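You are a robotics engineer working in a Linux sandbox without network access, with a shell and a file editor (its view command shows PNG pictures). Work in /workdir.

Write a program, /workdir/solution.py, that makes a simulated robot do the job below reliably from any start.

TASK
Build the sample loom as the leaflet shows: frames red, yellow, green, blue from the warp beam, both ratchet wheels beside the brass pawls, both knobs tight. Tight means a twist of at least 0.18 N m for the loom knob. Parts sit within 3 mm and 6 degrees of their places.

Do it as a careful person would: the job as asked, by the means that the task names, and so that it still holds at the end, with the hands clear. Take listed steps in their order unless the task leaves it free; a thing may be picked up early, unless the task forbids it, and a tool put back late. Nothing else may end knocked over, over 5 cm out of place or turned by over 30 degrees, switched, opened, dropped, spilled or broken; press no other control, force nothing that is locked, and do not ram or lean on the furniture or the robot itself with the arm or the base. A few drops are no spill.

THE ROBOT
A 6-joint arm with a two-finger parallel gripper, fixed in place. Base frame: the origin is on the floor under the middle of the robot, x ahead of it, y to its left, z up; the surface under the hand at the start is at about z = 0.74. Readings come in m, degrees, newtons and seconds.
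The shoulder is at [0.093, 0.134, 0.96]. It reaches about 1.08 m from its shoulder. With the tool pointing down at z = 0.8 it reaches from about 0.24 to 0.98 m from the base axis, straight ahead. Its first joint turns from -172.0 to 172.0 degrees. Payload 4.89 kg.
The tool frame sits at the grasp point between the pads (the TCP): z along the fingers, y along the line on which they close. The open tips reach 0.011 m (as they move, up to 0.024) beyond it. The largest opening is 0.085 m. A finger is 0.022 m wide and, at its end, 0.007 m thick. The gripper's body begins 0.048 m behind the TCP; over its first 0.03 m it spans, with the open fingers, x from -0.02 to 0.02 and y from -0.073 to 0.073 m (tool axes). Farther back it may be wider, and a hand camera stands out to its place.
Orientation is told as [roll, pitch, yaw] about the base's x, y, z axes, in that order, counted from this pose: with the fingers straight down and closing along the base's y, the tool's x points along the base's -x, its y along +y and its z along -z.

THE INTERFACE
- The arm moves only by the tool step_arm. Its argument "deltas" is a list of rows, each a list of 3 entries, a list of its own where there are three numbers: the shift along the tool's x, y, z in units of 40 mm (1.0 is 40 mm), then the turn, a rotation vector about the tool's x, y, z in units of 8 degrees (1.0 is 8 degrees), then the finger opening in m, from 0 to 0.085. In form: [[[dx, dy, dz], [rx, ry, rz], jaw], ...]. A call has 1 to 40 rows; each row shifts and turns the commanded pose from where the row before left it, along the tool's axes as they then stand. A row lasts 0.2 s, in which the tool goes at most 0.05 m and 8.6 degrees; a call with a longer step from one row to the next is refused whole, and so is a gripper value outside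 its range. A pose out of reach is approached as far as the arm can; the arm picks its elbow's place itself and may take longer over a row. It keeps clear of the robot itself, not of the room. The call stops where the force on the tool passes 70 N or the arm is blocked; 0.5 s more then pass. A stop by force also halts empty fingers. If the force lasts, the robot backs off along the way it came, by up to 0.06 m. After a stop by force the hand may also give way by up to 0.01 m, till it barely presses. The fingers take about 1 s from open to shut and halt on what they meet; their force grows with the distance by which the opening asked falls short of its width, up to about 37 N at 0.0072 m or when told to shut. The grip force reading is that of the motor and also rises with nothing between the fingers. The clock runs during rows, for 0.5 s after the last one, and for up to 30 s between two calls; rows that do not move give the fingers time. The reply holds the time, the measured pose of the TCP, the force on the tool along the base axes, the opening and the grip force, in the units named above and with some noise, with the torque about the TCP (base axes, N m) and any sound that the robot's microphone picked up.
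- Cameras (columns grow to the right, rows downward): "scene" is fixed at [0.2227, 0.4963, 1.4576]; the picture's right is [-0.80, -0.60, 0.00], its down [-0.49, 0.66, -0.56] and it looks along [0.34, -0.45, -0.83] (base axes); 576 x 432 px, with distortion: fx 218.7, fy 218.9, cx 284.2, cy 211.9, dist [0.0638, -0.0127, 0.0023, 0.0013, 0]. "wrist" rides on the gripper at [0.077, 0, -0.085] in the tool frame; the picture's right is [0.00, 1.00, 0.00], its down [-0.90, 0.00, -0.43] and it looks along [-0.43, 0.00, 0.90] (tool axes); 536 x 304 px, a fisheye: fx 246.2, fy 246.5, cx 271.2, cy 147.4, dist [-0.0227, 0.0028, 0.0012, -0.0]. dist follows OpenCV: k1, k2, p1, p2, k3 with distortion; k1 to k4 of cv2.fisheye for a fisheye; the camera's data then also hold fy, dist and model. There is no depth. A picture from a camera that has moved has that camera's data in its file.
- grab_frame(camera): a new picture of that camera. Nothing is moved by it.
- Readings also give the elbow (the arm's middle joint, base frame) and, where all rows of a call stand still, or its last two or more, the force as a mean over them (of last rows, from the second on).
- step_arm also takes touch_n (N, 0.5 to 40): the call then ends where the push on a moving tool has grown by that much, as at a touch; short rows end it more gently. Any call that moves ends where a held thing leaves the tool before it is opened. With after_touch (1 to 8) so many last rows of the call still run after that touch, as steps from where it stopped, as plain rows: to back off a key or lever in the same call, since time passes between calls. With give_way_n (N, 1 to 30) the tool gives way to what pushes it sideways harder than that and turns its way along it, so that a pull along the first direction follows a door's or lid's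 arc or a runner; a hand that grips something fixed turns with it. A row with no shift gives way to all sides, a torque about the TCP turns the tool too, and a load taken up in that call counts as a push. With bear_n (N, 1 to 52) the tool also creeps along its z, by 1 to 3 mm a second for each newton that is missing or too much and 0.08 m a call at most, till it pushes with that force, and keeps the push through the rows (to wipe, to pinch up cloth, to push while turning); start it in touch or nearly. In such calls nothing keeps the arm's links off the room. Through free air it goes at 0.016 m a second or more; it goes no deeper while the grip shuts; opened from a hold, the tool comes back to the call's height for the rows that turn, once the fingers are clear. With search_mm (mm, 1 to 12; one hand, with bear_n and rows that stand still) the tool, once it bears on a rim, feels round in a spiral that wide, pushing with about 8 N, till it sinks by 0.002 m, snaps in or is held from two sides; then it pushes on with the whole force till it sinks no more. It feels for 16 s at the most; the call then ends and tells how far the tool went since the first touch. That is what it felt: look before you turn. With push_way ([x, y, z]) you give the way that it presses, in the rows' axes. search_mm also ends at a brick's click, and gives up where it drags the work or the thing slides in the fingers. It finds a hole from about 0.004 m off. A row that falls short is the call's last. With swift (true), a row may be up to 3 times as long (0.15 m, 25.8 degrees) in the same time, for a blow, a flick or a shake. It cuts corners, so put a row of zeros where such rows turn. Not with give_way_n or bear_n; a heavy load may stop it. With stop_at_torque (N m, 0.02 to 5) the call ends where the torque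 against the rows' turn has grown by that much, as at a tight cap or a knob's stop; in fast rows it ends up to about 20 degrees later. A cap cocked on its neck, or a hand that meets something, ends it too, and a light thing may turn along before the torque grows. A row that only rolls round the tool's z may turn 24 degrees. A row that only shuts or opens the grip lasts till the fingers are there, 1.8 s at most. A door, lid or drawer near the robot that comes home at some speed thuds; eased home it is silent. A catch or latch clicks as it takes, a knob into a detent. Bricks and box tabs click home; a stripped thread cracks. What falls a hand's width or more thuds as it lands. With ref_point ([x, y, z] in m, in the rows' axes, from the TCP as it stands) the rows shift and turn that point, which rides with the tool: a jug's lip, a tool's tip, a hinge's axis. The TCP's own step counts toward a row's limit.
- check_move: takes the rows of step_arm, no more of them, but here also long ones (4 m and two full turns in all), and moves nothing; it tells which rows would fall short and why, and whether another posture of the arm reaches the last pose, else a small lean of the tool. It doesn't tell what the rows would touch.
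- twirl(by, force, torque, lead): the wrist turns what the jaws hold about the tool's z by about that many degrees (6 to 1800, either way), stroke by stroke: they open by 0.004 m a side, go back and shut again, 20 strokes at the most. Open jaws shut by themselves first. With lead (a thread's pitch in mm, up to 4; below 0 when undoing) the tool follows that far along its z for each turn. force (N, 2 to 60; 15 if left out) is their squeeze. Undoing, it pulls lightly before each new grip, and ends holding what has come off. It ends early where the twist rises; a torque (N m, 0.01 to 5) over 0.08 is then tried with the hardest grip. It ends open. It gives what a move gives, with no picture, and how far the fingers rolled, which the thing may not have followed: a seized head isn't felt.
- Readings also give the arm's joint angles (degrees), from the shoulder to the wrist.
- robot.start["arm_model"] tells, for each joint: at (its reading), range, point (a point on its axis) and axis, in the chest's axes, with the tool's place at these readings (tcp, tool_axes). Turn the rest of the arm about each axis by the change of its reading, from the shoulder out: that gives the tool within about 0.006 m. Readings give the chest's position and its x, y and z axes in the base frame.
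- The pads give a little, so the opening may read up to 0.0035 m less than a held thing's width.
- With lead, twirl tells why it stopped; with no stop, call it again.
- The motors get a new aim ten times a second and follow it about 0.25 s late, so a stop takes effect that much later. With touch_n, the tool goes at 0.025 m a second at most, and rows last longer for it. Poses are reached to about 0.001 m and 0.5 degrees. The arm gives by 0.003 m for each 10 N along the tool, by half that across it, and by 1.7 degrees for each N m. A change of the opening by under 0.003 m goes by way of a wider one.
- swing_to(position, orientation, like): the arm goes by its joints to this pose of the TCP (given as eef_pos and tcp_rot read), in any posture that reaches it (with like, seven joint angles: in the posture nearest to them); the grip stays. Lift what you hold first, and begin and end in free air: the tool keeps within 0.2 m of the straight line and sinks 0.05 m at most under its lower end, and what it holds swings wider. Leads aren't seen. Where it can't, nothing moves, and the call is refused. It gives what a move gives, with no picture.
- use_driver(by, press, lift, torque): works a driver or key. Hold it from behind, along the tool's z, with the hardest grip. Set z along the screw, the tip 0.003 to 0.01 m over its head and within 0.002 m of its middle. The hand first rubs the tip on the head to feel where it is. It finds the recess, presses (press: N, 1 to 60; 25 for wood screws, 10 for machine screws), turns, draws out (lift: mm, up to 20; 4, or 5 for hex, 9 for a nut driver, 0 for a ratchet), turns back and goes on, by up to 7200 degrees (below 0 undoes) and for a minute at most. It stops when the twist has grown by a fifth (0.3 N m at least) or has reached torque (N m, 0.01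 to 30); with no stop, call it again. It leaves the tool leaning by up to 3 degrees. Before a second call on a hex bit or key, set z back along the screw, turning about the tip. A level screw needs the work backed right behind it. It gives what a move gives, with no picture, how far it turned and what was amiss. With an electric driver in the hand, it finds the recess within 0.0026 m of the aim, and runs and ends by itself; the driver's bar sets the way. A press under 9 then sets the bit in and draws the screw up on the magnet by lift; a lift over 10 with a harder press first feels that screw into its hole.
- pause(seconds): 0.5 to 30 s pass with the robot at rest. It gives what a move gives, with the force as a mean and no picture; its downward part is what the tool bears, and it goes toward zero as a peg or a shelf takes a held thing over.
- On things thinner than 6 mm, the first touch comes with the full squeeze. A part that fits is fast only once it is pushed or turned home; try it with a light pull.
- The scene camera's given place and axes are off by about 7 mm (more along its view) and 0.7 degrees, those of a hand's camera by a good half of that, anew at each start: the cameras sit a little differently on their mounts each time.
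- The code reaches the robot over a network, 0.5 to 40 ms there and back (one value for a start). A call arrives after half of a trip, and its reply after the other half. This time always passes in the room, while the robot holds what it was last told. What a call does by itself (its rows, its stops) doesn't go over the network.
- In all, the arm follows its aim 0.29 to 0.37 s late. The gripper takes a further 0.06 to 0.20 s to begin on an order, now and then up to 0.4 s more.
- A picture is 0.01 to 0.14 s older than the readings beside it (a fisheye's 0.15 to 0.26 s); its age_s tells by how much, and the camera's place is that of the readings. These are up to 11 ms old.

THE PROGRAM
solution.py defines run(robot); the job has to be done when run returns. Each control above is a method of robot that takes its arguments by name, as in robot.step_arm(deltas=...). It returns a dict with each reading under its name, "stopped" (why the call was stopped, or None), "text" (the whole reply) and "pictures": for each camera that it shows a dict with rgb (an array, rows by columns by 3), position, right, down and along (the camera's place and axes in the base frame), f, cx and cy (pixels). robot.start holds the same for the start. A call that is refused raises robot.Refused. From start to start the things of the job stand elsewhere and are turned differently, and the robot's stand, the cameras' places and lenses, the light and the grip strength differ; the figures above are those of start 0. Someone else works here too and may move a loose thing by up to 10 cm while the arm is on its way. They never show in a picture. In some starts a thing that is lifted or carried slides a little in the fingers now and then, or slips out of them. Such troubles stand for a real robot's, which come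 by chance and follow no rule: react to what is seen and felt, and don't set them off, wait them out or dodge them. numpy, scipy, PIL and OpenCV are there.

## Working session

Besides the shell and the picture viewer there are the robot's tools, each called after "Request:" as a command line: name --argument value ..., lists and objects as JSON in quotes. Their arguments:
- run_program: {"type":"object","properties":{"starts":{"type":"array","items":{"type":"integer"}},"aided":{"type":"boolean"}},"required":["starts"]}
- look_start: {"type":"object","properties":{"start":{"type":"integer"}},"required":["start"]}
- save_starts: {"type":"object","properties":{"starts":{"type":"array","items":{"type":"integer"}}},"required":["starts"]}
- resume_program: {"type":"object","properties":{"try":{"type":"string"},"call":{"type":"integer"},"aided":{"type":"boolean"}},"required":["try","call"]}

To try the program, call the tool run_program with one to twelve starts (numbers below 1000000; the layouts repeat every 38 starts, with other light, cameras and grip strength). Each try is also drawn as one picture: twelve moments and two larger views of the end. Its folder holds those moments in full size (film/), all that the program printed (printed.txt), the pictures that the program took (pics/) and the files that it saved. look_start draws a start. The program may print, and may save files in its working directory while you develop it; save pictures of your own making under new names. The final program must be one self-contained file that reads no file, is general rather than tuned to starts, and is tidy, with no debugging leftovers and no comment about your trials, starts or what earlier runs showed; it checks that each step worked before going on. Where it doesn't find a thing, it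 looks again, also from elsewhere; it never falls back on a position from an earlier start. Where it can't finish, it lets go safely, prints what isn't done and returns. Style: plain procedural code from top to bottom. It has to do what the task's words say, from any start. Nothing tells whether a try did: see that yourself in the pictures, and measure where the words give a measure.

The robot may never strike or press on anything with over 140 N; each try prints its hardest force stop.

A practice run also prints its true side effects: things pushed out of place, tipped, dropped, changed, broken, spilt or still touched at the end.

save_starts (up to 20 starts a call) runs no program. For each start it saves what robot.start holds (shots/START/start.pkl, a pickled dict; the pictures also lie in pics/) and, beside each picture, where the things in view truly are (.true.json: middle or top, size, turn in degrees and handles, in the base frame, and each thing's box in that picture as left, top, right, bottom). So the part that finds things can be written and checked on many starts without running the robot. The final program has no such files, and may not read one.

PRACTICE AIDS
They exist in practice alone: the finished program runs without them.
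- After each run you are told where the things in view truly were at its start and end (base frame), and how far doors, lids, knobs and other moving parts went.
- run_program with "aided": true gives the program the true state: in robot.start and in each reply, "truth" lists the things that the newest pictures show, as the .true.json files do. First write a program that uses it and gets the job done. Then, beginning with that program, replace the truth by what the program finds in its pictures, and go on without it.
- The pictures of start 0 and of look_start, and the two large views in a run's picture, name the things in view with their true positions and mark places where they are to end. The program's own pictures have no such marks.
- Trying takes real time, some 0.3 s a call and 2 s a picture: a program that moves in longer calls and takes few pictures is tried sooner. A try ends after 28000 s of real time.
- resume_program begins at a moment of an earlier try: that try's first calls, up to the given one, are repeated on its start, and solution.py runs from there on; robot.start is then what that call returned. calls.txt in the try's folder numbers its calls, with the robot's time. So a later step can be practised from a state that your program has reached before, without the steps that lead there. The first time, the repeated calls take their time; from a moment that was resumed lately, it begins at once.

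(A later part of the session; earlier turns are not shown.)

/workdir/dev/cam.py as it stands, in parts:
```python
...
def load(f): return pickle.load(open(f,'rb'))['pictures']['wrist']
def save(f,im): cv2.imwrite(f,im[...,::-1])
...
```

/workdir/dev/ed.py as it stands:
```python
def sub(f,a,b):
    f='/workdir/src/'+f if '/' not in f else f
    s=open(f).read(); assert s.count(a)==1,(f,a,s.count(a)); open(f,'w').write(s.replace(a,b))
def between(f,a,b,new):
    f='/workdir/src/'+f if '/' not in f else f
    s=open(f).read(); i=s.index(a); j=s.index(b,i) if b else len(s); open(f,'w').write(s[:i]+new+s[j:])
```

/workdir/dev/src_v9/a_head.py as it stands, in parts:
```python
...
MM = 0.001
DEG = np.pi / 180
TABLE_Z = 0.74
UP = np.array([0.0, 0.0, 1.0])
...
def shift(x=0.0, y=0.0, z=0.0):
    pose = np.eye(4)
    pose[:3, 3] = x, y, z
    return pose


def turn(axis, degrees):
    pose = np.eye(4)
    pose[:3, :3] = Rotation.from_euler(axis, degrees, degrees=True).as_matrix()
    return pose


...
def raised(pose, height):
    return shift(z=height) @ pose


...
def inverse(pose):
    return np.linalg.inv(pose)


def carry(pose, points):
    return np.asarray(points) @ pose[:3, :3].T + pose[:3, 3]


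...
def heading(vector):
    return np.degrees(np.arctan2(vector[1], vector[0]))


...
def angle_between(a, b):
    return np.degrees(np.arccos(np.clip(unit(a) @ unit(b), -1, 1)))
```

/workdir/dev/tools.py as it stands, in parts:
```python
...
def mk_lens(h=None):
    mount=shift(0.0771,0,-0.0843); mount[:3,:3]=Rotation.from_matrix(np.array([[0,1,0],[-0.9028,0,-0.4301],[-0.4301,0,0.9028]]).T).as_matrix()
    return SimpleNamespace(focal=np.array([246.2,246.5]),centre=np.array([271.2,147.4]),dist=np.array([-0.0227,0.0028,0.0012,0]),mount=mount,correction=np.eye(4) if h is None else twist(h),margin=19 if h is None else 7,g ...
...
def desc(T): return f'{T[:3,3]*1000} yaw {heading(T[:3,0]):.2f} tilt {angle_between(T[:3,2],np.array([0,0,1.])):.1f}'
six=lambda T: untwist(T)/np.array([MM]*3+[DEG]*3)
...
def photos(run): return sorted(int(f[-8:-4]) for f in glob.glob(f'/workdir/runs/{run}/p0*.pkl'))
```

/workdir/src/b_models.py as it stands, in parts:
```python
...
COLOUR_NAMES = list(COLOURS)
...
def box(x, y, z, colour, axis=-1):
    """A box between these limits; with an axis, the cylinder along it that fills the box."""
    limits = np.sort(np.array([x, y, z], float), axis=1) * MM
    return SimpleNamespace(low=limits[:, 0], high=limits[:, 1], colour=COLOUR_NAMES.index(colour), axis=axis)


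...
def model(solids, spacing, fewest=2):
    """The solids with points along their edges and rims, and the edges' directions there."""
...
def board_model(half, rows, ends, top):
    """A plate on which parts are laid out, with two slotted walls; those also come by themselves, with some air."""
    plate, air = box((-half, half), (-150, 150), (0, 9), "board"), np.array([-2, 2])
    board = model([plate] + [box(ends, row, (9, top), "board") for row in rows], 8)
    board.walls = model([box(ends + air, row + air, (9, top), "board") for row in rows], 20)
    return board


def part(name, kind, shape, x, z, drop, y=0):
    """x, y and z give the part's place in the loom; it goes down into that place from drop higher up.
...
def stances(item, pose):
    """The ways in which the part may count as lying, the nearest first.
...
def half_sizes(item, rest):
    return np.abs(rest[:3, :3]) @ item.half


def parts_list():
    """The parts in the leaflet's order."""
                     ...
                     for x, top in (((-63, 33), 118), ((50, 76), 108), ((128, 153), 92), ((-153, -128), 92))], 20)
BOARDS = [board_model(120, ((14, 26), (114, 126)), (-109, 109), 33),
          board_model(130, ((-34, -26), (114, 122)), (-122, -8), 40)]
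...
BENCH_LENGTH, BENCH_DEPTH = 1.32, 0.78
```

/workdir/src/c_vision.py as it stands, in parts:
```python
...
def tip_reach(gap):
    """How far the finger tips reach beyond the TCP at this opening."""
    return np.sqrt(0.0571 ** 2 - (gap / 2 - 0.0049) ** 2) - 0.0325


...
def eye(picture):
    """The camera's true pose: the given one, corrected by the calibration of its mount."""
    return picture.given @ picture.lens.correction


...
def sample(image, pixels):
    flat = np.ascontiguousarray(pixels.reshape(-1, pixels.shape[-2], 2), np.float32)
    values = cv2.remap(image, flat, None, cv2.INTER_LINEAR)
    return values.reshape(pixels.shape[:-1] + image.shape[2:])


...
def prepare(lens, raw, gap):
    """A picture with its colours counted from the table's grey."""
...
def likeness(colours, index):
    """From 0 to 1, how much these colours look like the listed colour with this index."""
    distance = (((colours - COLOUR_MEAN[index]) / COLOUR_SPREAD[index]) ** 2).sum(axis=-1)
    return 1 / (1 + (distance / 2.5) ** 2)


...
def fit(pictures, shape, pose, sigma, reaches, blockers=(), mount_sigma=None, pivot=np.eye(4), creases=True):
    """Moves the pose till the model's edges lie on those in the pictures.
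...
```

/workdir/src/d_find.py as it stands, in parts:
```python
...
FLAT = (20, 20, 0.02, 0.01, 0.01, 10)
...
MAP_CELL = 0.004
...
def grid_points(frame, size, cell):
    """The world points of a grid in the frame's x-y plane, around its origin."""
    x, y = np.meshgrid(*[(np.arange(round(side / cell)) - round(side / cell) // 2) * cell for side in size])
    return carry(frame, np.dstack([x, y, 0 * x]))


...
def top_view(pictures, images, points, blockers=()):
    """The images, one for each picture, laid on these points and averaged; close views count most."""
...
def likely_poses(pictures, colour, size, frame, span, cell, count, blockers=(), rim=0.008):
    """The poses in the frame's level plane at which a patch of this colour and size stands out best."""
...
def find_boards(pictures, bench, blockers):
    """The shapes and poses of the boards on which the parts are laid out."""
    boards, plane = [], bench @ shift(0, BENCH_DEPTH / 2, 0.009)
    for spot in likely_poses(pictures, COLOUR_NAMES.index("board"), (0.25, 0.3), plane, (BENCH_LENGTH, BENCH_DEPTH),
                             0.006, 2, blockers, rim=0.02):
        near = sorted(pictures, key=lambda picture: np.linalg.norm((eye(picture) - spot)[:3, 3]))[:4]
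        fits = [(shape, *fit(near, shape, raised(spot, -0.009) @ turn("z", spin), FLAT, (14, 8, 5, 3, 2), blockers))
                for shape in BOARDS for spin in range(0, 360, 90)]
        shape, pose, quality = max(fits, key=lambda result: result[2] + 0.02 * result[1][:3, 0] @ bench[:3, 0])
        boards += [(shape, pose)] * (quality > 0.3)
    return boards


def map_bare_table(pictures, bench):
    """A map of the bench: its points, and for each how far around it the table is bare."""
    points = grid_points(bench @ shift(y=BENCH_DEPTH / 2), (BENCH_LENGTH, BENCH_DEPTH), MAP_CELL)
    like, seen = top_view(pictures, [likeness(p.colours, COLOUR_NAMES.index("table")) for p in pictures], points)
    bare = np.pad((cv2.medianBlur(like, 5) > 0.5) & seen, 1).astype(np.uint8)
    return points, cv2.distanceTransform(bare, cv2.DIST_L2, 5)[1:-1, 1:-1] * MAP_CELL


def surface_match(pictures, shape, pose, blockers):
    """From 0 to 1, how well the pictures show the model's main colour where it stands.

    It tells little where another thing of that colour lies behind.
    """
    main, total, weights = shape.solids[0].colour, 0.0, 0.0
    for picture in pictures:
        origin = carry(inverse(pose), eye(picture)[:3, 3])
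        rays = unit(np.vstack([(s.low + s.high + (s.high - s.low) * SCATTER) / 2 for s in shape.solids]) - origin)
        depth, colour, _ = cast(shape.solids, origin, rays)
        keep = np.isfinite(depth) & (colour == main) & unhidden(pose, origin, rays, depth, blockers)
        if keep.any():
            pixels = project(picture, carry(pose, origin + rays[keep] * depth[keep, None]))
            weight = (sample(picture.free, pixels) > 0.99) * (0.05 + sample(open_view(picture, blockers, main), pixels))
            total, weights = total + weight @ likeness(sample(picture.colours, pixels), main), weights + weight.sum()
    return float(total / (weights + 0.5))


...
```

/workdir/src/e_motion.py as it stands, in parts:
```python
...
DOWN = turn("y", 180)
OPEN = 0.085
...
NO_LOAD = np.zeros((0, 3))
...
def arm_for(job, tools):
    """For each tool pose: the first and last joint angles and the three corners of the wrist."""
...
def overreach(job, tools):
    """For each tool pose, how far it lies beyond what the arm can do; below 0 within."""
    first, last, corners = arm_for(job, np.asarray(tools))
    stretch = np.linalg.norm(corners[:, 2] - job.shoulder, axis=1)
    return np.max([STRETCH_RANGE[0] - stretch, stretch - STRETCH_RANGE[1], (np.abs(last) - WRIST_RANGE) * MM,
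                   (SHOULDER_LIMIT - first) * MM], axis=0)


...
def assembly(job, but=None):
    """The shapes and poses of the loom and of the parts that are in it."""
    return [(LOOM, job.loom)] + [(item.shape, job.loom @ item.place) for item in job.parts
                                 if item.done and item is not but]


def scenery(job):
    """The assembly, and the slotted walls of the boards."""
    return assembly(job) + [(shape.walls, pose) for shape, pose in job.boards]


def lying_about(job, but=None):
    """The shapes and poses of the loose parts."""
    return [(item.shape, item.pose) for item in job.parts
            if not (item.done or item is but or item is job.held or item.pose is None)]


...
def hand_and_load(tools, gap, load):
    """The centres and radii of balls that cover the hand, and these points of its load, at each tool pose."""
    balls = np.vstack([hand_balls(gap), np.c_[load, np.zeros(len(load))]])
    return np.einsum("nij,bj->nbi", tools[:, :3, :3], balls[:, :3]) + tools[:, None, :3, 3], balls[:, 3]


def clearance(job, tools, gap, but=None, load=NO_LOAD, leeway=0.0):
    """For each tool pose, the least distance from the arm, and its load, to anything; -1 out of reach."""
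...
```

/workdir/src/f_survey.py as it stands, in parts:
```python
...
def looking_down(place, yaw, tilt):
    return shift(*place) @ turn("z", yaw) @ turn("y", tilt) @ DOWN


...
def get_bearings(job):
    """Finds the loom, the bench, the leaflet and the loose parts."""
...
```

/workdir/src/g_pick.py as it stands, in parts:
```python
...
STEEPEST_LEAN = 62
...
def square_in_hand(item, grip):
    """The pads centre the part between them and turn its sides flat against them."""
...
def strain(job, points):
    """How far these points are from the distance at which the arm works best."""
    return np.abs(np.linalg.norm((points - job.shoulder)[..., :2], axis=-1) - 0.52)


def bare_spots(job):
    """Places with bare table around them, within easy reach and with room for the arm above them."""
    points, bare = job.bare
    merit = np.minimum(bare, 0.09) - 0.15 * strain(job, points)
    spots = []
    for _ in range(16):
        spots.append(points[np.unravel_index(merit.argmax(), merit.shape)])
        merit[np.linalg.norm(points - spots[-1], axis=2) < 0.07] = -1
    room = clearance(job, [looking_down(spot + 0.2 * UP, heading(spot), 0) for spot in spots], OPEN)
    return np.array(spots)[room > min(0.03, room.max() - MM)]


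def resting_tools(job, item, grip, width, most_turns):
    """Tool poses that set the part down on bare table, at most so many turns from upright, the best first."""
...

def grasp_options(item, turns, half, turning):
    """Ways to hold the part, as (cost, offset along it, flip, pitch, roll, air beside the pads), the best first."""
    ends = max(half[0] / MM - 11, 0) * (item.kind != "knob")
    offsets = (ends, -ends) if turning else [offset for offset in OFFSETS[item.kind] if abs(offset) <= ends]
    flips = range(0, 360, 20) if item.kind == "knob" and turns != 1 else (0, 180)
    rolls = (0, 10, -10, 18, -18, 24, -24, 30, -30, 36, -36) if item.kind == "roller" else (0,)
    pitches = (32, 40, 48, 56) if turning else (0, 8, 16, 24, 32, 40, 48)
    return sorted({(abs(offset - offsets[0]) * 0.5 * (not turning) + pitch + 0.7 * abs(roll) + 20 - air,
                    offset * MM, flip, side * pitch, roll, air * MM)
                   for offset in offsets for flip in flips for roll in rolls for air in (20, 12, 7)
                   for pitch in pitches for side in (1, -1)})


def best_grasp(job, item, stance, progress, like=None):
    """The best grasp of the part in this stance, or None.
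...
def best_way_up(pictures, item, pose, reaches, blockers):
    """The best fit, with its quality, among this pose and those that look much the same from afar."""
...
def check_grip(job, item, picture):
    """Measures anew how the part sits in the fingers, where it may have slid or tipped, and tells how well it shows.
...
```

```bash
cd /workdir; export OMP_NUM_THREADS=1; cat runs/031_start29/pics/437_wrist.json; python3 - <<'E'
from PIL import Image
import numpy as np
ims=[np.array(Image.open(f'/workdir/runs/031_start29/pics/{n}_wrist.png').convert('RGB')) for n in (429,431,434,437)]
ims=[(255*(i/255)**0.6).astype(np.uint8) for i in ims]
Image.fromarray(np.vstack([np.hstack(ims[:2]),np.hstack(ims[2:])])).resize((1608,912),Image.BICUBIC).save('/tmp/a.png')
E
```

```text
{"position": [0.1857, -0.383, 0.8583], "right": [0.7827, 0.6224, -0.0], "down": [0.5671, -0.7132, 0.4119], "along": [0.2563, -0.3223, -0.9112], "f": 246.2, "cx": 271.2, "cy": 147.4, "fy": 246.5, "dist": [-0.0227, 0.0028, 0.0012, -0.0], "model": "fisheye", "age_s": 0.171}
```

View /tmp/a.png

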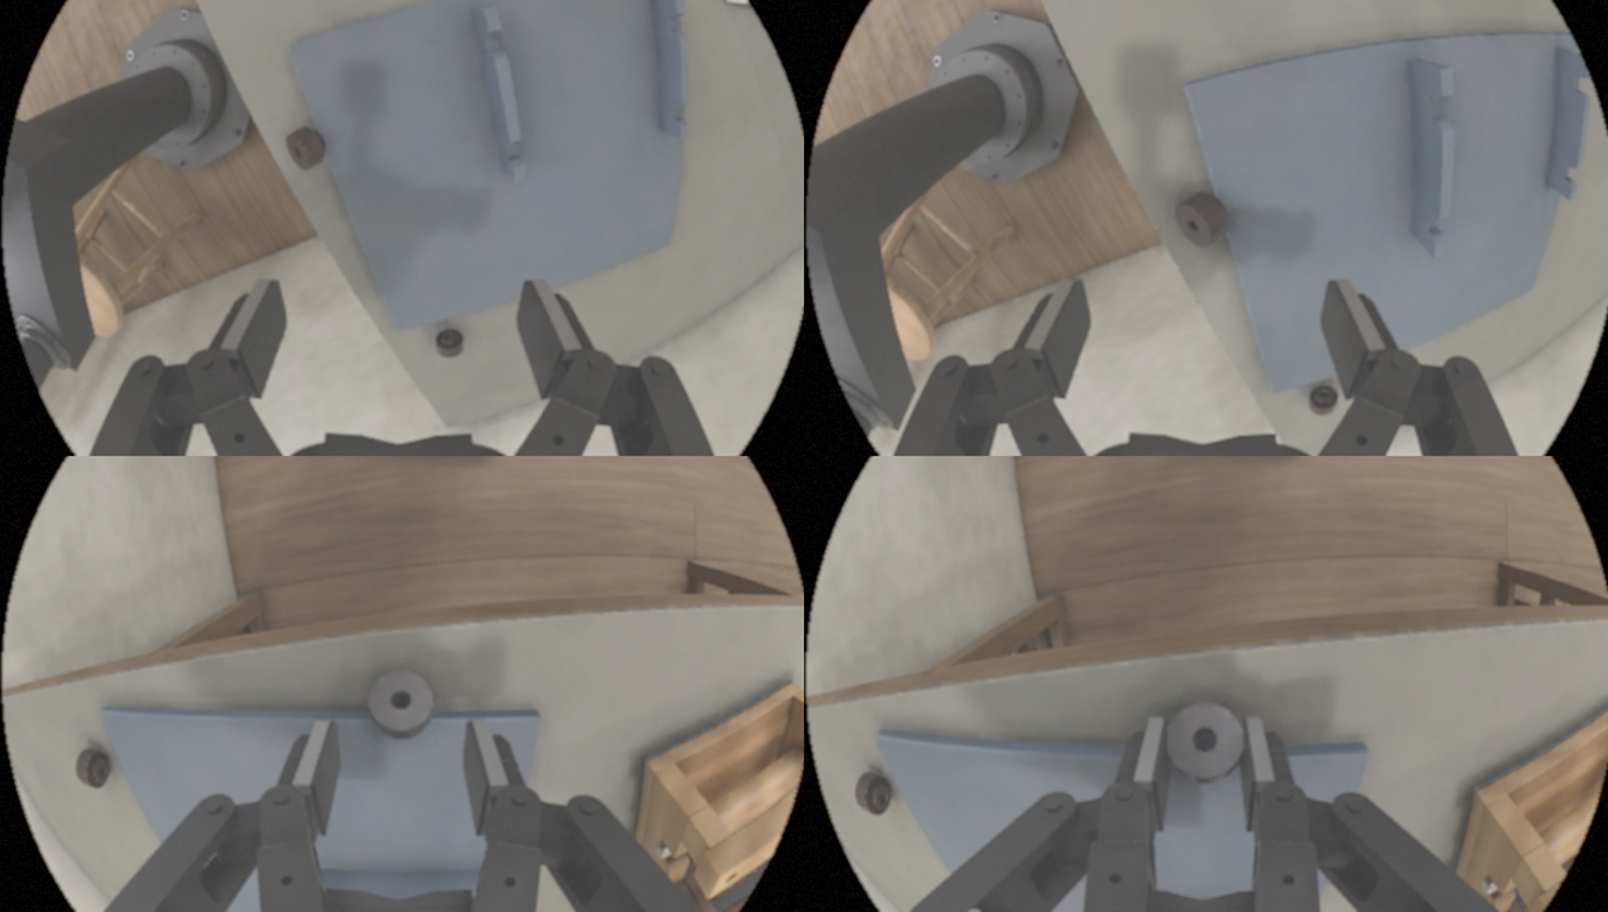

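```bash
cd /workdir; export OMP_NUM_THREADS=1; ls runs/031_start29/pics | grep png | head -24 | tr '\n' ' '; cat > dev/rebuild.py <<'E'
exec(open('/workdir/dev/tools.py').read())
import os
def raw_of(run,n):
    f=f'/workdir/runs/{run}/pics/{n:03d}_wrist'
    r=json.load(open(f+'.json')); r['rgb']=np.array(Image.open(f+'.png').convert('RGB')); return r
def nums(run): return sorted(int(os.path.basename(f)[:3]) for f in glob.glob(f'/workdir/runs/{run}/pics/*_wrist.png'))
def rebuild(run):
    ns=iter([n for n in nums(run) if n>0])
    g=globals()
    keep={k:g[k] for k in ('photo','move','travel')}
    r=raw_of(run,nums(run)[0]); lens=mk_lens(); lens.focal=np.array([r['f'],r['fy']]); lens.centre=np.array([r['cx'],r['cy']]); lens.dist=np.array(r['dist'])
    job=SimpleNamespace(jaw=OPEN,gap=OPEN,held=None,grip=None,width=None,loom=None,bench=None,leaflet=None,bare=None,boards=[],bumps=[],tried=[],doubts=0,searches=0,parts=parts_list(),shoulder=np.array([0,0,0.96]),lens=lens)
    job.shoulder=pickle.load(open('/workdir/runs/030_start40/end.pkl','rb'))['shoulder']
    def ph(job):
        p=prepare(job.lens,raw_of(run,next(ns)),OPEN); job.tool=job.aim=p.tool; return p
    g.update(photo=ph,move=lambda *a,**k:True,travel=lambda *a,**k:True)
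    get_bearings(job); g.update(keep)
    return job
E
cat > dev/t29.py <<'E'
exec(open('/workdir/dev/rebuild.py').read())
run='031_start29'
job=rebuild(run); print(job.shoulder, desc(job.loom), six(job.lens.correction))
for p in job.parts: print(p.name, p.pose is not None and desc(p.pose))
for p in job.parts[:-2]: p.done=True
it=job.parts[-2]
pics=[prepare(job.lens,raw_of(run,n),OPEN) for n in (429,431)]; job.tool=job.aim=pics[-1].tool
it.pose,q=best_way_up(pics,it,it.pose,(16,10,6,3,2),scenery(job)); print(desc(it.pose),q,[s[0] for s in stances(it,it.pose)])
job.boards=[(int(s is BOARDS[1]),p) for s,p in job.boards]
pickle.dump(job,open('/tmp/j29.pkl','wb'))
E
time python3 dev/t29.py
```

```text
000_scene.png 000_wrist.png 002_wrist.png 005_wrist.png 007_wrist.png 010_wrist.png 012_wrist.png 015_wrist.png 017_wrist.png 019_wrist.png 022_wrist.png 024_wrist.png 026_wrist.png 029_wrist.png 031_wrist.png 034_wrist.png 036_wrist.png 039_wrist.png 041_wrist.png 043_wrist.png 047_wrist.png 051_wrist.png 053_wrist.png 065_wrist.png [0.06 0.   0.96] [ 548.11 -398.58  740.  ] yaw 146.95 tilt 0.0 [ 2.49  0.49 -6.84  0.06  0.08  0.18]
warp beam [ 388.63 -577.15  771.77] yaw -51.47 tilt 0.1
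take-up roller [ 204.57 -746.15  760.94] yaw 82.25 tilt 4.8
red heddle frame [ 763.1  -249.99  793.18] yaw -63.65 tilt 0.4
yellow heddle frame [ 881.54 -191.93  792.57] yaw -63.84 tilt 0.2
green heddle frame [ 723.74 -269.78  793.45] yaw -63.73 tilt 0.4
blue heddle frame [ 841.82 -211.35  792.7 ] yaw -63.41 tilt 0.2
reed [ 801.25 -230.18  786.9 ] yaw -63.04 tilt 1.7
reed rail [ 445.54 -711.28  745.89] yaw 41.68 tilt 0.4
back cross beam [ 748.76 -123.57  759.11] yaw 26.23 tilt 0.1
front cross beam [722.22 -70.   758.72] yaw 26.30 tilt 0.0
castle board [ 257.64 -667.3   753.28] yaw -60.31 tilt 0.2
first knob [  93.4  -623.58  745.2 ] yaw 59.03 tilt 12.5
second knob [ 231.91 -440.62  749.57] yaw 5.96 tilt 0.0
[  91.55 -624.15  752.07] yaw -148.92 tilt 90.0 0.7687556022975249 [1]
real	0m27.777s
user	0m27.611s
sys	0m0.512s
```

```bash
cd /workdir; export OMP_NUM_THREADS=1; cat > dev/t29b.py <<'E'
exec(open('/workdir/dev/rebuild.py').read())
run='031_start29'
job=pickle.load(open('/tmp/j29.pkl','rb')); job.boards=[(BOARDS[i],p) for i,p in job.boards]
it=job.parts[-1]
pics=[prepare(job.lens,raw_of(run,n),OPEN) for n in (429,431)]; job.tool=job.aim=pics[-1].tool
it.pose,q=best_way_up(pics,it,it.pose,(16,10,6,3,2),scenery(job)); print(desc(it.pose),q,[(s[0],round(s[1][2,2],2)) for s in stances(it,it.pose)])
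for progress in (True,False):
  for s in stances(it,it.pose):
    g=best_grasp(job,it,s,progress); print(progress,s[0],g and (six(inverse(s[1])@g.tool@DOWN),g.opening,g.direct,angle_between(g.tool[:3,2],-UP)))
s=stances(it,it.pose)[0]
for flip in range(0,360,40):
    tool=s[1]@turn('z',flip)@shift(z=-0.004)@DOWN@shift(z=-tip_reach(0.0273))
    way=[tool @ shift(z=-back) for back in (0, 0.01, 0.02, 0.04, 0.07)] + [raised(tool, 0.03)]
    print(flip,clearance(job,way,0.047)*1000,overreach(job,way).max()*1000,arm_for(job,np.array(way))[0].min())
p=prepare(job.lens,raw_of(run,437),0.026); job.gap=0.026; job.width=0.0273; job.tool=p.tool
job.grip=square_in_hand(it,inverse(p.tool)@it.pose); print(six(job.grip@DOWN),len(resting_tools(job,it,job.grip,job.width,2)))
print(check_grip(job,it,p),six(job.grip@DOWN),len(resting_tools(job,it,job.grip,job.width,2)))
for turns,rest in it.rests:
    tool = raised(rest, -carry(rest, it.shape.points)[:, 2].min()) @ inverse(job.grip)
    c,r=hand_and_load(tool[None],job.width+0.01,NO_LOAD); print(turns,angle_between(tool[:3,2],-UP),(c[0,:,2]-r).min()*1000)
E
time python3 dev/t29b.py
```

```text
[ 232.78 -442.02  751.87] yaw 128.51 tilt 49.0 0.8375354055848403 [(0, np.float64(0.66)), (1, np.float64(0.75))]
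True 0 None
True 1 (array([ 15.38,   0.  ,  14.33,  61.56,   0.  , 169.14]), np.float64(0.0473), False, np.float64(0.9895846914983006))
False 0 (array([-12.68,   0.  ,  19.57, -49.61,   0.  , 173.03]), np.float64(0.0473), False, np.float64(17.010415315510677))
False 1 (array([  3.33,   0.  ,  19.69,  12.56,   0.  , 179.56]), np.float64(0.0473), False, np.float64(32.98958468504042))
0 [-1000. -1000. -1000. -1000. -1000. -1000.] 110.59013919996386 -119.0195920584138
40 [-1000. -1000. -1000. -1000. -1000. -1000.] 110.59013919996389 -119.0195920584138
80 [-1000. -1000. -1000. -1000. -1000. -1000.] 110.59013919996389 -119.0195920584138
120 [-1000. -1000. -1000. -1000. -1000. -1000.] 110.59013919996384 -119.0195920584138
160 [-1000. -1000. -1000. -1000. -1000. -1000.] 110.59013919996382 -119.0195920584138
200 [-1000. -1000. -1000. -1000. -1000. -1000.] 110.59013919996377 -119.0195920584138
240 [-1000. -1000. -1000. -1000. -1000. -1000.] 110.5901391999638 -119.0195920584138
280 [-1000. -1000. -1000. -1000. -1000. -1000.] 110.59013919996383 -119.0195920584138
320 [-1000. -1000. -1000. -1000. -1000. -1000.] 110.59013919996383 -119.0195920584138
[ -0.52   0.    20.6  -76.3    0.   163.03] 0
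0.31537886922489855 [ -0.77  -0.06  20.02 -76.42   0.02 162.96] 0
0 50.249056002595296 0.7170622293347214
2 129.7509439974047 -207.00875639851046
1 39.75094505408007 5.3027711407380185
1 140.2490549459199 -235.6375659043569
real	0m5.121s
user	0m5.086s
sys	0m0.028s
```

```bash
cd /workdir; export OMP_NUM_THREADS=1; cat >> dev/t29b.py <<'E'
g=best_grasp(job,it,stances(it,it.pose)[1],True)
for grip in (square_in_hand(it,inverse(g.tool)@it.pose),job.grip):
    item=it;width=job.width; print(six(grip@DOWN)); print(grip)
    load = carry(grip, item.shape.points[::7])
    for turns, rest in item.rests:
        tool = raised(rest, -carry(rest, item.shape.points)[:, 2].min()) @ inverse(grip)
        if angle_between(tool[:3, 2], -UP) > STEEPEST_LEAN: continue
        tools = np.array([shift(*spot) @ turn("z", yaw) @ tool for spot in bare_spots(job) for yaw in range(0, 360, 30)])
        centres, radii = hand_and_load(tools, width + 0.02, load)
        cells = (centres - job.bare[0][0, 0]) @ job.bench[:3, :2] / MAP_CELL
        low = centres[..., 2] - radii < TABLE_Z + 0.04
        room = np.where(low, sample(job.bare[1], cells) - radii, 1).min(axis=1)
        c1=clearance(job, shift(z=0.04) @ tools, width + 0.02, item, load); c2=clearance(job, tools, width + 0.01, item)
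        print(turns,len(tools),room.max(),c1.max(),c2.max(),((room>0.008)&(c1>0.008)&(c2>0.0005)).sum())
print(bare_spots(job), job.bare[1].max())
im=np.clip(job.bare[1]*2500,0,255).astype(np.uint8); Image.fromarray(im[::-1]).resize((990,585)).save('/tmp/a.png')
E
time python3 dev/t29b.py | tail -36
```

```text
120 [-1000. -1000. -1000. -1000. -1000. -1000.] 110.59013919996384 -119.0195920584138
160 [-1000. -1000. -1000. -1000. -1000. -1000.] 110.59013919996382 -119.0195920584138
200 [-1000. -1000. -1000. -1000. -1000. -1000.] 110.59013919996377 -119.0195920584138
240 [-1000. -1000. -1000. -1000. -1000. -1000.] 110.5901391999638 -119.0195920584138
280 [-1000. -1000. -1000. -1000. -1000. -1000.] 110.59013919996383 -119.0195920584138
320 [-1000. -1000. -1000. -1000. -1000. -1000.] 110.59013919996383 -119.0195920584138
[ -0.52   0.    20.6  -76.3    0.   163.03] 0
0.31537886922489855 [ -0.77  -0.06  20.02 -76.42   0.02 162.96] 0
0 50.249056002595296 0.7170622293347214
2 129.7509439974047 -207.00875639851046
1 39.75094505408007 5.3027711407380185
1 140.2490549459199 -235.6375659043569
[  -2.57    0.     20.86   76.07    0.   -163.14]
[[ 0.64  0.    0.77 -0.  ]
 [ 0.   -1.    0.    0.  ]
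 [ 0.77  0.   -0.64  0.02]
 [ 0.    0.    0.    1.  ]]
0 120 0.043375004172325135 0.040000000000000036 0.002665252132054755 1
1 120 0.036875003278255464 0.040000000000000036 0.004757381280062248 0
[ -0.77  -0.06  20.02 -76.42   0.02 162.96]
[[ 0.64 -0.    0.77 -0.  ]
 [-0.   -1.   -0.   -0.  ]
 [ 0.77  0.   -0.64  0.02]
 [ 0.    0.    0.    1.  ]]
0 120 0.028499999403953553 0.040000000000000036 0.0007170622293347006 0
1 120 0.037375004291534425 0.040000000000000036 0.0053027711407380084 0
[[ 0.56 -0.19  0.74]
 [ 0.6  -0.24  0.74]
 [ 0.33 -0.37  0.74]
 [ 0.53 -0.58  0.74]
 [ 0.45 -0.51  0.74]
 [ 0.57 -0.11  0.74]
 [ 0.4  -0.46  0.74]
 [ 0.48 -0.2   0.74]
 [ 0.95 -0.03  0.74]
 [ 0.37 -0.32  0.74]] 0.20532715
real	0m5.649s
user	0m5.613s
sys	0m0.036s
```

View /tmp/a.png

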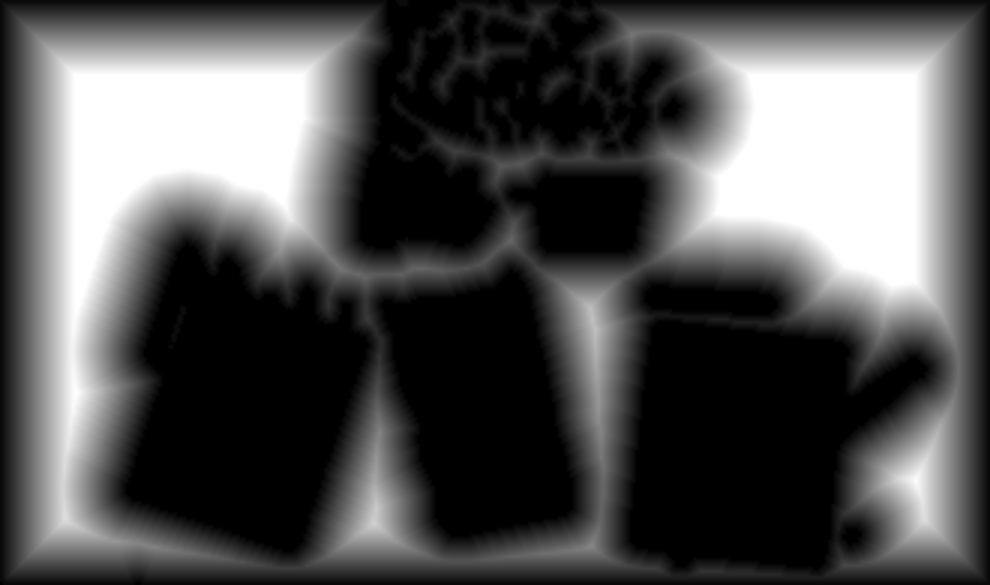

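```bash
cd /workdir; export OMP_NUM_THREADS=1; cat > dev/mkjobs.py <<'E'
exec(open('/workdir/dev/rebuild.py').read())
os.makedirs('/workdir/dev/jobs',exist_ok=True)
for run in sys.argv[1:]:
    try: job=rebuild(run)
    except Exception as e: print(run,'failed',repr(e)); continue
    job.boards=[(int(s is BOARDS[1]),p) for s,p in job.boards]
    pickle.dump(job,open(f'/workdir/dev/jobs/{run}.pkl','wb')); print(run,len(job.boards),sum(p.pose is not None for p in job.parts),flush=True)
E
ls -d runs/* | sed 's/runs\///' | awk -F_start '{k=$2%38; a[k]=$0} END{for(k=0;k<38;k++) print a[k]}' > /tmp/last.txt; cat /tmp/last.txt | tr '\n' ' '; (python3 dev/mkjobs.py $(sed -n '1~2p' /tmp/last.txt) > /tmp/m1.txt & python3 dev/mkjobs.py $(sed -n '2~2p' /tmp/last.txt) > /tmp/m2.txt; wait); cat /tmp/m1.txt /tmp/m2.txt | tr '\n' ';'
```

```text
024_start0 031_start419 030_start40 023_start41 028_start42 026_start43 030_start44 022_start7 031_start540 025_start47 030_start48 023_start49 030_start88 021_start13 030_start52 028_start53 024_start54 023_start55 021_start18 024_start57 028_start58 027_start21 027_start22 030_start99 027_start24 031_start215 027_start26 027_start27 027_start28 031_start29 031_start30 031_start31 031_start32 031_start33 031_start34 031_start35 031_start36 031_start37 024_start0 failed IndexError('list index out of range');030_start40 2 13;028_start42 failed IndexError('list index out of range');030_start44 2 13;031_start540 2 13;030_start48 2 13;030_start88 2 13;030_start52 2 13;024_start54 failed IndexError('list index out of range');021_start18 failed IndexError('list index out of range');028_start58 failed IndexError('list index out of range');027_start22 failed IndexError('list index out of range');027_start24 failed IndexError('list index out of range');027_start26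 failed IndexError('list index out of range');027_start28 failed IndexError('list index out of range');031_start30 2 13;031_start32 2 13;031_start34 2 13;031_start36 2 13;031_start419 2 13;023_start41 failed IndexError('list index out of range');026_start43 failed IndexError('list index out of range');022_start7 failed IndexError('list index out of range');025_start47 failed IndexError('list index out of range');023_start49 failed IndexError('list index out of range');021_start13 failed IndexError('list index out of range');028_start53 failed IndexError('list index out of range');023_start55 failed IndexError('list index out of range');024_start57 failed IndexError('list index out of range');027_start21 failed IndexError('list index out of range');030_start99 2 13;031_start215 2 13;027_start27 failed IndexError('list index out of range');031_start29 1 13;031_start31 2 13;031_start33 2 13;031_start35 2 13;031_start37 2 13;
```

```bash
cd /workdir; export OMP_NUM_THREADS=1; ls runs/*/end.pkl | wc -l; cat > dev/jobs.py <<'E'
exec(open('/workdir/dev/rebuild.py').read())
def all_jobs():
    out={}
    for run in open('/tmp/last.txt').read().split():
        f=f'/workdir/dev/jobs/{run}.pkl'
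        if os.path.exists(f):
            job=pickle.load(open(f,'rb')); job.boards=[(BOARDS[i],p) for i,p in job.boards]
        else:
            ps=photos(run)
            if len(ps)<20: continue
            _,job=st(run,ps[18])
            if getattr(job,'bare',None) is None: continue
        job.held=None; out[run]=job
    return out
def grips(job):
    by={p.name:p for p in job.parts}; out=[]
    def g(name,rest_i,offset,pitch,turns):
        item=by[name]; rest=item.rests[rest_i][1]; half=half_sizes(item,rest); sink=0.011*abs(np.sin(pitch*DEG)); lean=turn('y',pitch)
        if item.kind=='roller': touch=shift(x=-offset)@lean@shift(z=-0.01+sink/2)
        else: touch=shift(-offset,0,max(-0.004 if item.kind=='knob' else half[2]-0.0205,0.0025-half[2]+sink))@lean
        tool=rest.T@touch@DOWN@shift(z=-tip_reach(2*half[1]))
        return item,square_in_hand(item,inverse(tool)),2*half[1],turns
    return [[g('warp beam',0,0.01,0,0)],[g('red heddle frame',0,0,0,0)],[g('red heddle frame',4,0.053,s*48,1) for s in (1,-1)],[g('red heddle frame',2,0.029,s*48,0) for s in (1,-1)],
            [g('back cross beam',0,0.055,16,0)],[g('castle board',0,0.008,0,0)],[g('first knob',2,0,s*40,0) for s in (1,-1)]]
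E
cat > dev/t_rest.py <<'E'
exec(open('/workdir/dev/jobs.py').read())
for run,job in all_jobs().items():
    t=time.time(); row=[]
    for gs in grips(job):
        item=gs[0][0]
        for p in job.parts: p.done=job.parts.index(p)<job.parts.index(item) if 0 else [q.name for q in job.parts].index(p.name)<[q.name for q in job.parts].index(item.name)
        row.append(max(len(resting_tools(job,*g)) for g in gs))
    print(run,len(bare_spots(job)),row,f'{(time.time()-t)/10:.2f}s',flush=True)
E
python3 dev/t_rest.py
```

```text
114
024_start0 10 [51, 105, 76, 57, 47, 39, 0] 0.06s
031_start419 12 [31, 68, 77, 36, 23, 17, 0] 0.08s
030_start40 12 [49, 87, 68, 42, 41, 30, 0] 0.07s
023_start41 13 [69, 103, 73, 49, 64, 57, 0] 0.06s
028_start42 11 [26, 55, 68, 25, 16, 12, 0] 0.07s
030_start44 15 [92, 136, 103, 74, 87, 69, 0] 0.07s
031_start540 13 [32, 74, 88, 44, 20, 15, 0] 0.07s
025_start47 13 [63, 99, 88, 45, 57, 47, 0] 0.06s
030_start48 12 [23, 78, 73, 44, 24, 17, 0] 0.07s
023_start49 10 [43, 74, 56, 35, 38, 34, 0] 0.06s
030_start88 15 [69, 119, 98, 60, 57, 46, 0] 0.08s
030_start52 12 [29, 71, 76, 38, 19, 19, 0] 0.07s
028_start53 12 [45, 100, 81, 51, 35, 28, 0] 0.07s
024_start54 9 [24, 46, 64, 25, 19, 18, 0] 0.06s
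023_start55 13 [72, 113, 76, 55, 58, 49, 0] 0.06s
024_start57 14 [77, 123, 101, 58, 63, 52, 0] 0.07s
028_start58 10 [15, 63, 59, 29, 16, 10, 0] 0.07s
027_start21 12 [52, 101, 78, 57, 36, 30, 0] 0.07s
027_start22 11 [19, 41, 69, 22, 11, 10, 0] 0.07s
030_start99 11 [34, 66, 79, 38, 26, 24, 0] 0.07s
027_start24 11 [35, 72, 73, 41, 23, 18, 0] 0.07s
031_start215 13 [35, 79, 96, 43, 32, 25, 0] 0.08s
027_start26 9 [7, 45, 61, 29, 7, 3, 0] 0.06s
027_start27 13 [74, 133, 94, 67, 60, 45, 0] 0.07s
027_start28 11 [38, 78, 70, 47, 24, 21, 0] 0.06s
031_start29 10 [14, 49, 77, 31, 13, 9, 0] 0.07s
031_start30 13 [54, 108, 93, 53, 45, 42, 0] 0.07s
031_start31 11 [31, 74, 82, 37, 27, 23, 0] 0.07s
031_start32 12 [52, 92, 78, 41, 45, 35, 0] 0.07s
031_start33 14 [67, 131, 96, 64, 61, 44, 0] 0.07s
031_start34 13 [37, 94, 97, 54, 28, 23, 0] 0.08s
031_start35 12 [56, 87, 78, 38, 43, 38, 0] 0.07s
031_start36 12 [57, 110, 75, 52, 54, 34, 0] 0.07s
031_start37 11 [18, 55, 57, 33, 12, 12, 0] 0.07s
```

```bash
cd /workdir; export OMP_NUM_THREADS=1; cat > dev/t_rest2.py <<'E'
exec(open('/workdir/dev/jobs.py').read())
job=all_jobs()['031_start29']; item=job.parts[-2]
for p in job.parts[:-2]: p.done=True
for ri in (1,2):
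  for pitch in (32,40,48,56,-32,-40,-48,-56):
    rest=item.rests[ri][1]; half=half_sizes(item,rest); sink=0.011*abs(np.sin(pitch*DEG)); lean=turn('y',pitch)
    touch=shift(0,0,max(-0.004,0.0025-half[2]+sink))@lean
    tool=rest.T@touch@DOWN@shift(z=-tip_reach(2*half[1])); grip=square_in_hand(item,inverse(tool)); o=[]
    for turns,r in item.rests:
        t=raised(r,-carry(r,item.shape.points)[:,2].min())@inverse(grip); c,rr=hand_and_load(t[None],2*half[1]+0.01,NO_LOAD)
        if angle_between(t[:3,2],-UP)<62: o.append((turns,round(angle_between(t[:3,2],-UP)),round((c[0,:,2]-rr).min()*1000,1)))
    print(ri,pitch,o,len(resting_tools(job,item,grip,2*half[1],item.rests[ri][0]-1)))
E
python3 dev/t_rest2.py
```

```text
1 32 [(2, 32, np.float64(4.7)), (1, 58, np.float64(-22.8))] 0
1 40 [(2, 40, np.float64(4.7)), (1, 50, np.float64(-1.8))] 0
1 48 [(2, 48, np.float64(4.6)), (1, 42, np.float64(8.5))] 0
1 56 [(2, 56, np.float64(4.4)), (1, 34, np.float64(9.7))] 0
1 -32 [(2, 32, np.float64(4.7)), (1, 58, np.float64(6.1))] 1
1 -40 [(2, 40, np.float64(4.7)), (1, 50, np.float64(7.2))] 11
1 -48 [(2, 48, np.float64(0.4)), (1, 42, np.float64(8.4))] 15
1 -56 [(2, 56, np.float64(-19.6)), (1, 34, np.float64(9.7))] 21
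2 32 [(0, 58, np.float64(-27.4)), (1, 32, np.float64(6.0))] 0
2 40 [(0, 50, np.float64(-6.4)), (1, 40, np.float64(4.8))] 0
2 48 [(0, 42, np.float64(3.9)), (1, 48, np.float64(4.6))] 0
2 56 [(0, 34, np.float64(5.1)), (1, 56, np.float64(4.4))] 0
2 -32 [(2, 58, np.float64(1.5)), (1, 32, np.float64(6.0))] 0
2 -40 [(2, 50, np.float64(2.7)), (1, 40, np.float64(4.7))] 0
2 -48 [(2, 42, np.float64(3.9)), (1, 48, np.float64(0.4))] 0
2 -56 [(2, 34, np.float64(5.1)), (1, 56, np.float64(-19.6))] 0
```

```bash
cd /workdir; export OMP_NUM_THREADS=1; cat > dev/t29c.py <<'E'
exec(open('/workdir/dev/rebuild.py').read())
_fb=find_boards
def find_boards(pictures,bench,blockers):
    plane=bench @ shift(0, BENCH_DEPTH / 2, 0.009); ims=[]
    for spot in likely_poses(pictures, COLOUR_NAMES.index("board"), (0.25, 0.3), plane, (BENCH_LENGTH, BENCH_DEPTH),0.006, 4, blockers, rim=0.02):
        near = sorted(pictures, key=lambda picture: np.linalg.norm((eye(picture) - spot)[:3, 3]))[:4]
        fits = [(shape, *fit(near, shape, raised(spot, -0.009) @ turn("z", spin), FLAT, (14, 8, 5, 3, 2), blockers)) for shape in BOARDS for spin in range(0, 360, 90)]
        print(desc(spot),np.array([f[2] for f in fits]))
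    like,_=top_view(pictures,[likeness(p.colours,COLOUR_NAMES.index('board')) for p in pictures],grid_points(plane,(BENCH_LENGTH,BENCH_DEPTH),0.003),blockers)
    Image.fromarray((like[::-1]*255).astype(np.uint8)).resize((880,520)).save('/tmp/a.png')
    return _fb(pictures,bench,blockers)
job=rebuild('031_start29')
E
python3 dev/t29c.py
```

```text
[ 287.8  -602.12  749.  ] yaw 38.98 tilt 0.0 [0.38 0.12 0.35 0.13 0.4  0.26 0.57 0.26]
[ 355.71 -551.23  749.  ] yaw 35.98 tilt 0.0 [0.19 0.13 0.18 0.13 0.22 0.19 0.17 0.2 ]
[ 771.65 -169.57  749.  ] yaw 26.98 tilt 0.0 [0.41 0.17 0.56 0.13 0.34 0.15 0.34 0.12]
[ 190.27 -487.52  749.  ] yaw 38.98 tilt 0.0 [0.19 0.09 0.21 0.1  0.25 0.13 0.33 0.13]
```

View /tmp/a.png

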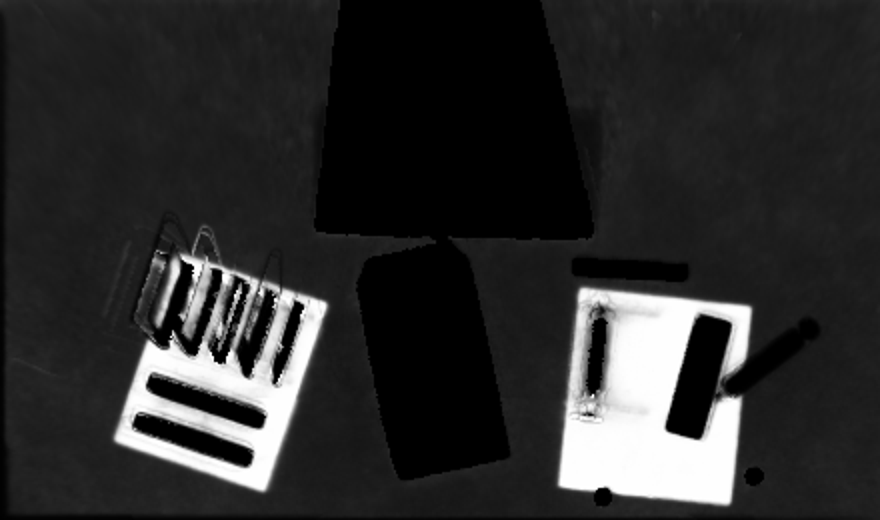

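```bash
cd /workdir; export OMP_NUM_THREADS=1; python3 - <<'E'
exec(open('/workdir/dev/ed.py').read())
sub('d_find.py','''                             0.006, 2, blockers, rim=0.02):
''','''                             0.006, 6, blockers, rim=0.02):
        if len(boards) == len(BOARDS) or any(np.linalg.norm((pose - spot)[:3, 3]) < 0.22 for _, pose in boards):
            continue
''')
between('d_find.py','def map_bare_table','def surface_match','''def map_bare_table(pictures, bench):
    """A map of the bench: its points, and for each whether the table is bare there."""
    points = grid_points(bench @ shift(y=BENCH_DEPTH / 2), (BENCH_LENGTH, BENCH_DEPTH), MAP_CELL)
    like, seen = top_view(pictures, [likeness(p.colours, COLOUR_NAMES.index("table")) for p in pictures], points)
    return points, (cv2.medianBlur(like, 5) > 0.5) & seen


''')
between('g_pick.py','def bare_spots','def grasp_options','''def map_cells(job, points):
    return (points - job.bare[0][0, 0]) @ job.bench[:3, :2] / MAP_CELL


def free_ground(job, item):
    """The points of the table and of the boards on it, and for each how far around it there is room for this part."""
    points, bare = job.bare
    level = bare.astype(np.uint8)
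    for things, value in ((job.boards, 2), (assembly(job) + lying_about(job, item), 0)):
        for shape, pose in things:
            cells = map_cells(job, carry(pose, shape.points)).round().astype(np.int32)
            cv2.fillConvexPoly(level, cv2.convexHull(cells), value)
            cv2.polylines(level, cells[:, None], True, 0, 2)
    free = cv2.distanceTransform(np.pad(level, 1), cv2.DIST_L2, 5)[1:-1, 1:-1] * MAP_CELL
    return points + (level == 2)[..., None] * UP * PLATE * MM, free


def free_spots(job, points, free):
    """Places with free ground around them, within easy reach and with room for the arm above them."""
    points, spots = points[::2, ::2], []
    merit = np.minimum(free[::2, ::2], 0.09) - 0.15 * strain(job, points)
    for _ in range(24):
        spots.append(points[np.unravel_index(merit.argmax(), merit.shape)])
        merit[np.linalg.norm(points - spots[-1], axis=2) < 0.07] = -1
    room = clearance(job, [looking_down(spot + 0.2 * UP, heading(spot), 0) for spot in spots], OPEN)
    return np.array(spots)[room > min(0.03, room.max() - MM)]


def resting_tools(job, item, grip, width, most_turns):
    """Tool poses that set the part down on free ground, at most so many turns from upright, the best first."""
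    load, options = carry(grip, item.shape.points[::7]), []
    points, free = free_ground(job, item)
    for turns, rest in item.rests:
        tool = raised(rest, -carry(rest, item.shape.points)[:, 2].min()) @ inverse(grip)
        if turns > most_turns or angle_between(tool[:3, 2], -UP) > STEEPEST_LEAN:
            continue
        spins = [turn("z", yaw) @ tool for yaw in range(0, 360, 30)]
        tools = np.array([shift(*spot) @ spin for spot in free_spots(job, points, free) for spin in spins])
        centres, radii = hand_and_load(tools, width + 0.02, load)
        low = centres[..., 2] - radii < TABLE_Z + 0.04
        room = np.where(low, sample(free, map_cells(job, centres)) - radii, 1).min(axis=1)
        room = np.minimum(room, clearance(job, shift(z=0.04) @ tools, width + 0.02, item, load))
        fine = (room > 0.008) & (clearance(job, tools, width + 0.01, item) > 0.5 * MM)
        effort = 0.08 * strain(job, tools[:, :3, 3]) + 3e-5 * np.abs(arm_for(job, tools)[1])
        cost = turns - np.minimum(room, 0.03) + effort
        options += zip(cost[fine], tools[fine])
    options.sort(key=lambda option: option[0])
    return [tool for cost, tool in options if cost < options[0][0] + 0.5]


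''')
sub('b_models.py','''box((-half, half), (-150, 150), (0, 9), "board"), np.array([-2, 2])
    board = model([plate] + [box(ends, row, (9, top), "board") for row in rows], 8)
    board.walls = model([box(ends + air, row + air, (9, top), "board") for row in rows], 20)''','''box((-half, half), (-150, 150), (0, PLATE), "board"), np.array([-2, 2])
    board = model([plate] + [box(ends, row, (PLATE, top), "board") for row in rows], 8)
    board.walls = model([box(ends + air, row + air, (PLATE, top), "board") for row in rows], 20)''')
sub('b_models.py','BOARDS = [board_model','PLATE = 9\nBOARDS = [board_model')
E
grep -n "0\.009" src/*.py
```

```text
src/d_find.py:177:    boards, plane = [], bench @ shift(0, BENCH_DEPTH / 2, 0.009)
src/d_find.py:183:        fits = [(shape, *fit(near, shape, raised(spot, -0.009) @ turn("z", spin), FLAT, (14, 8, 5, 3, 2), blockers))
```

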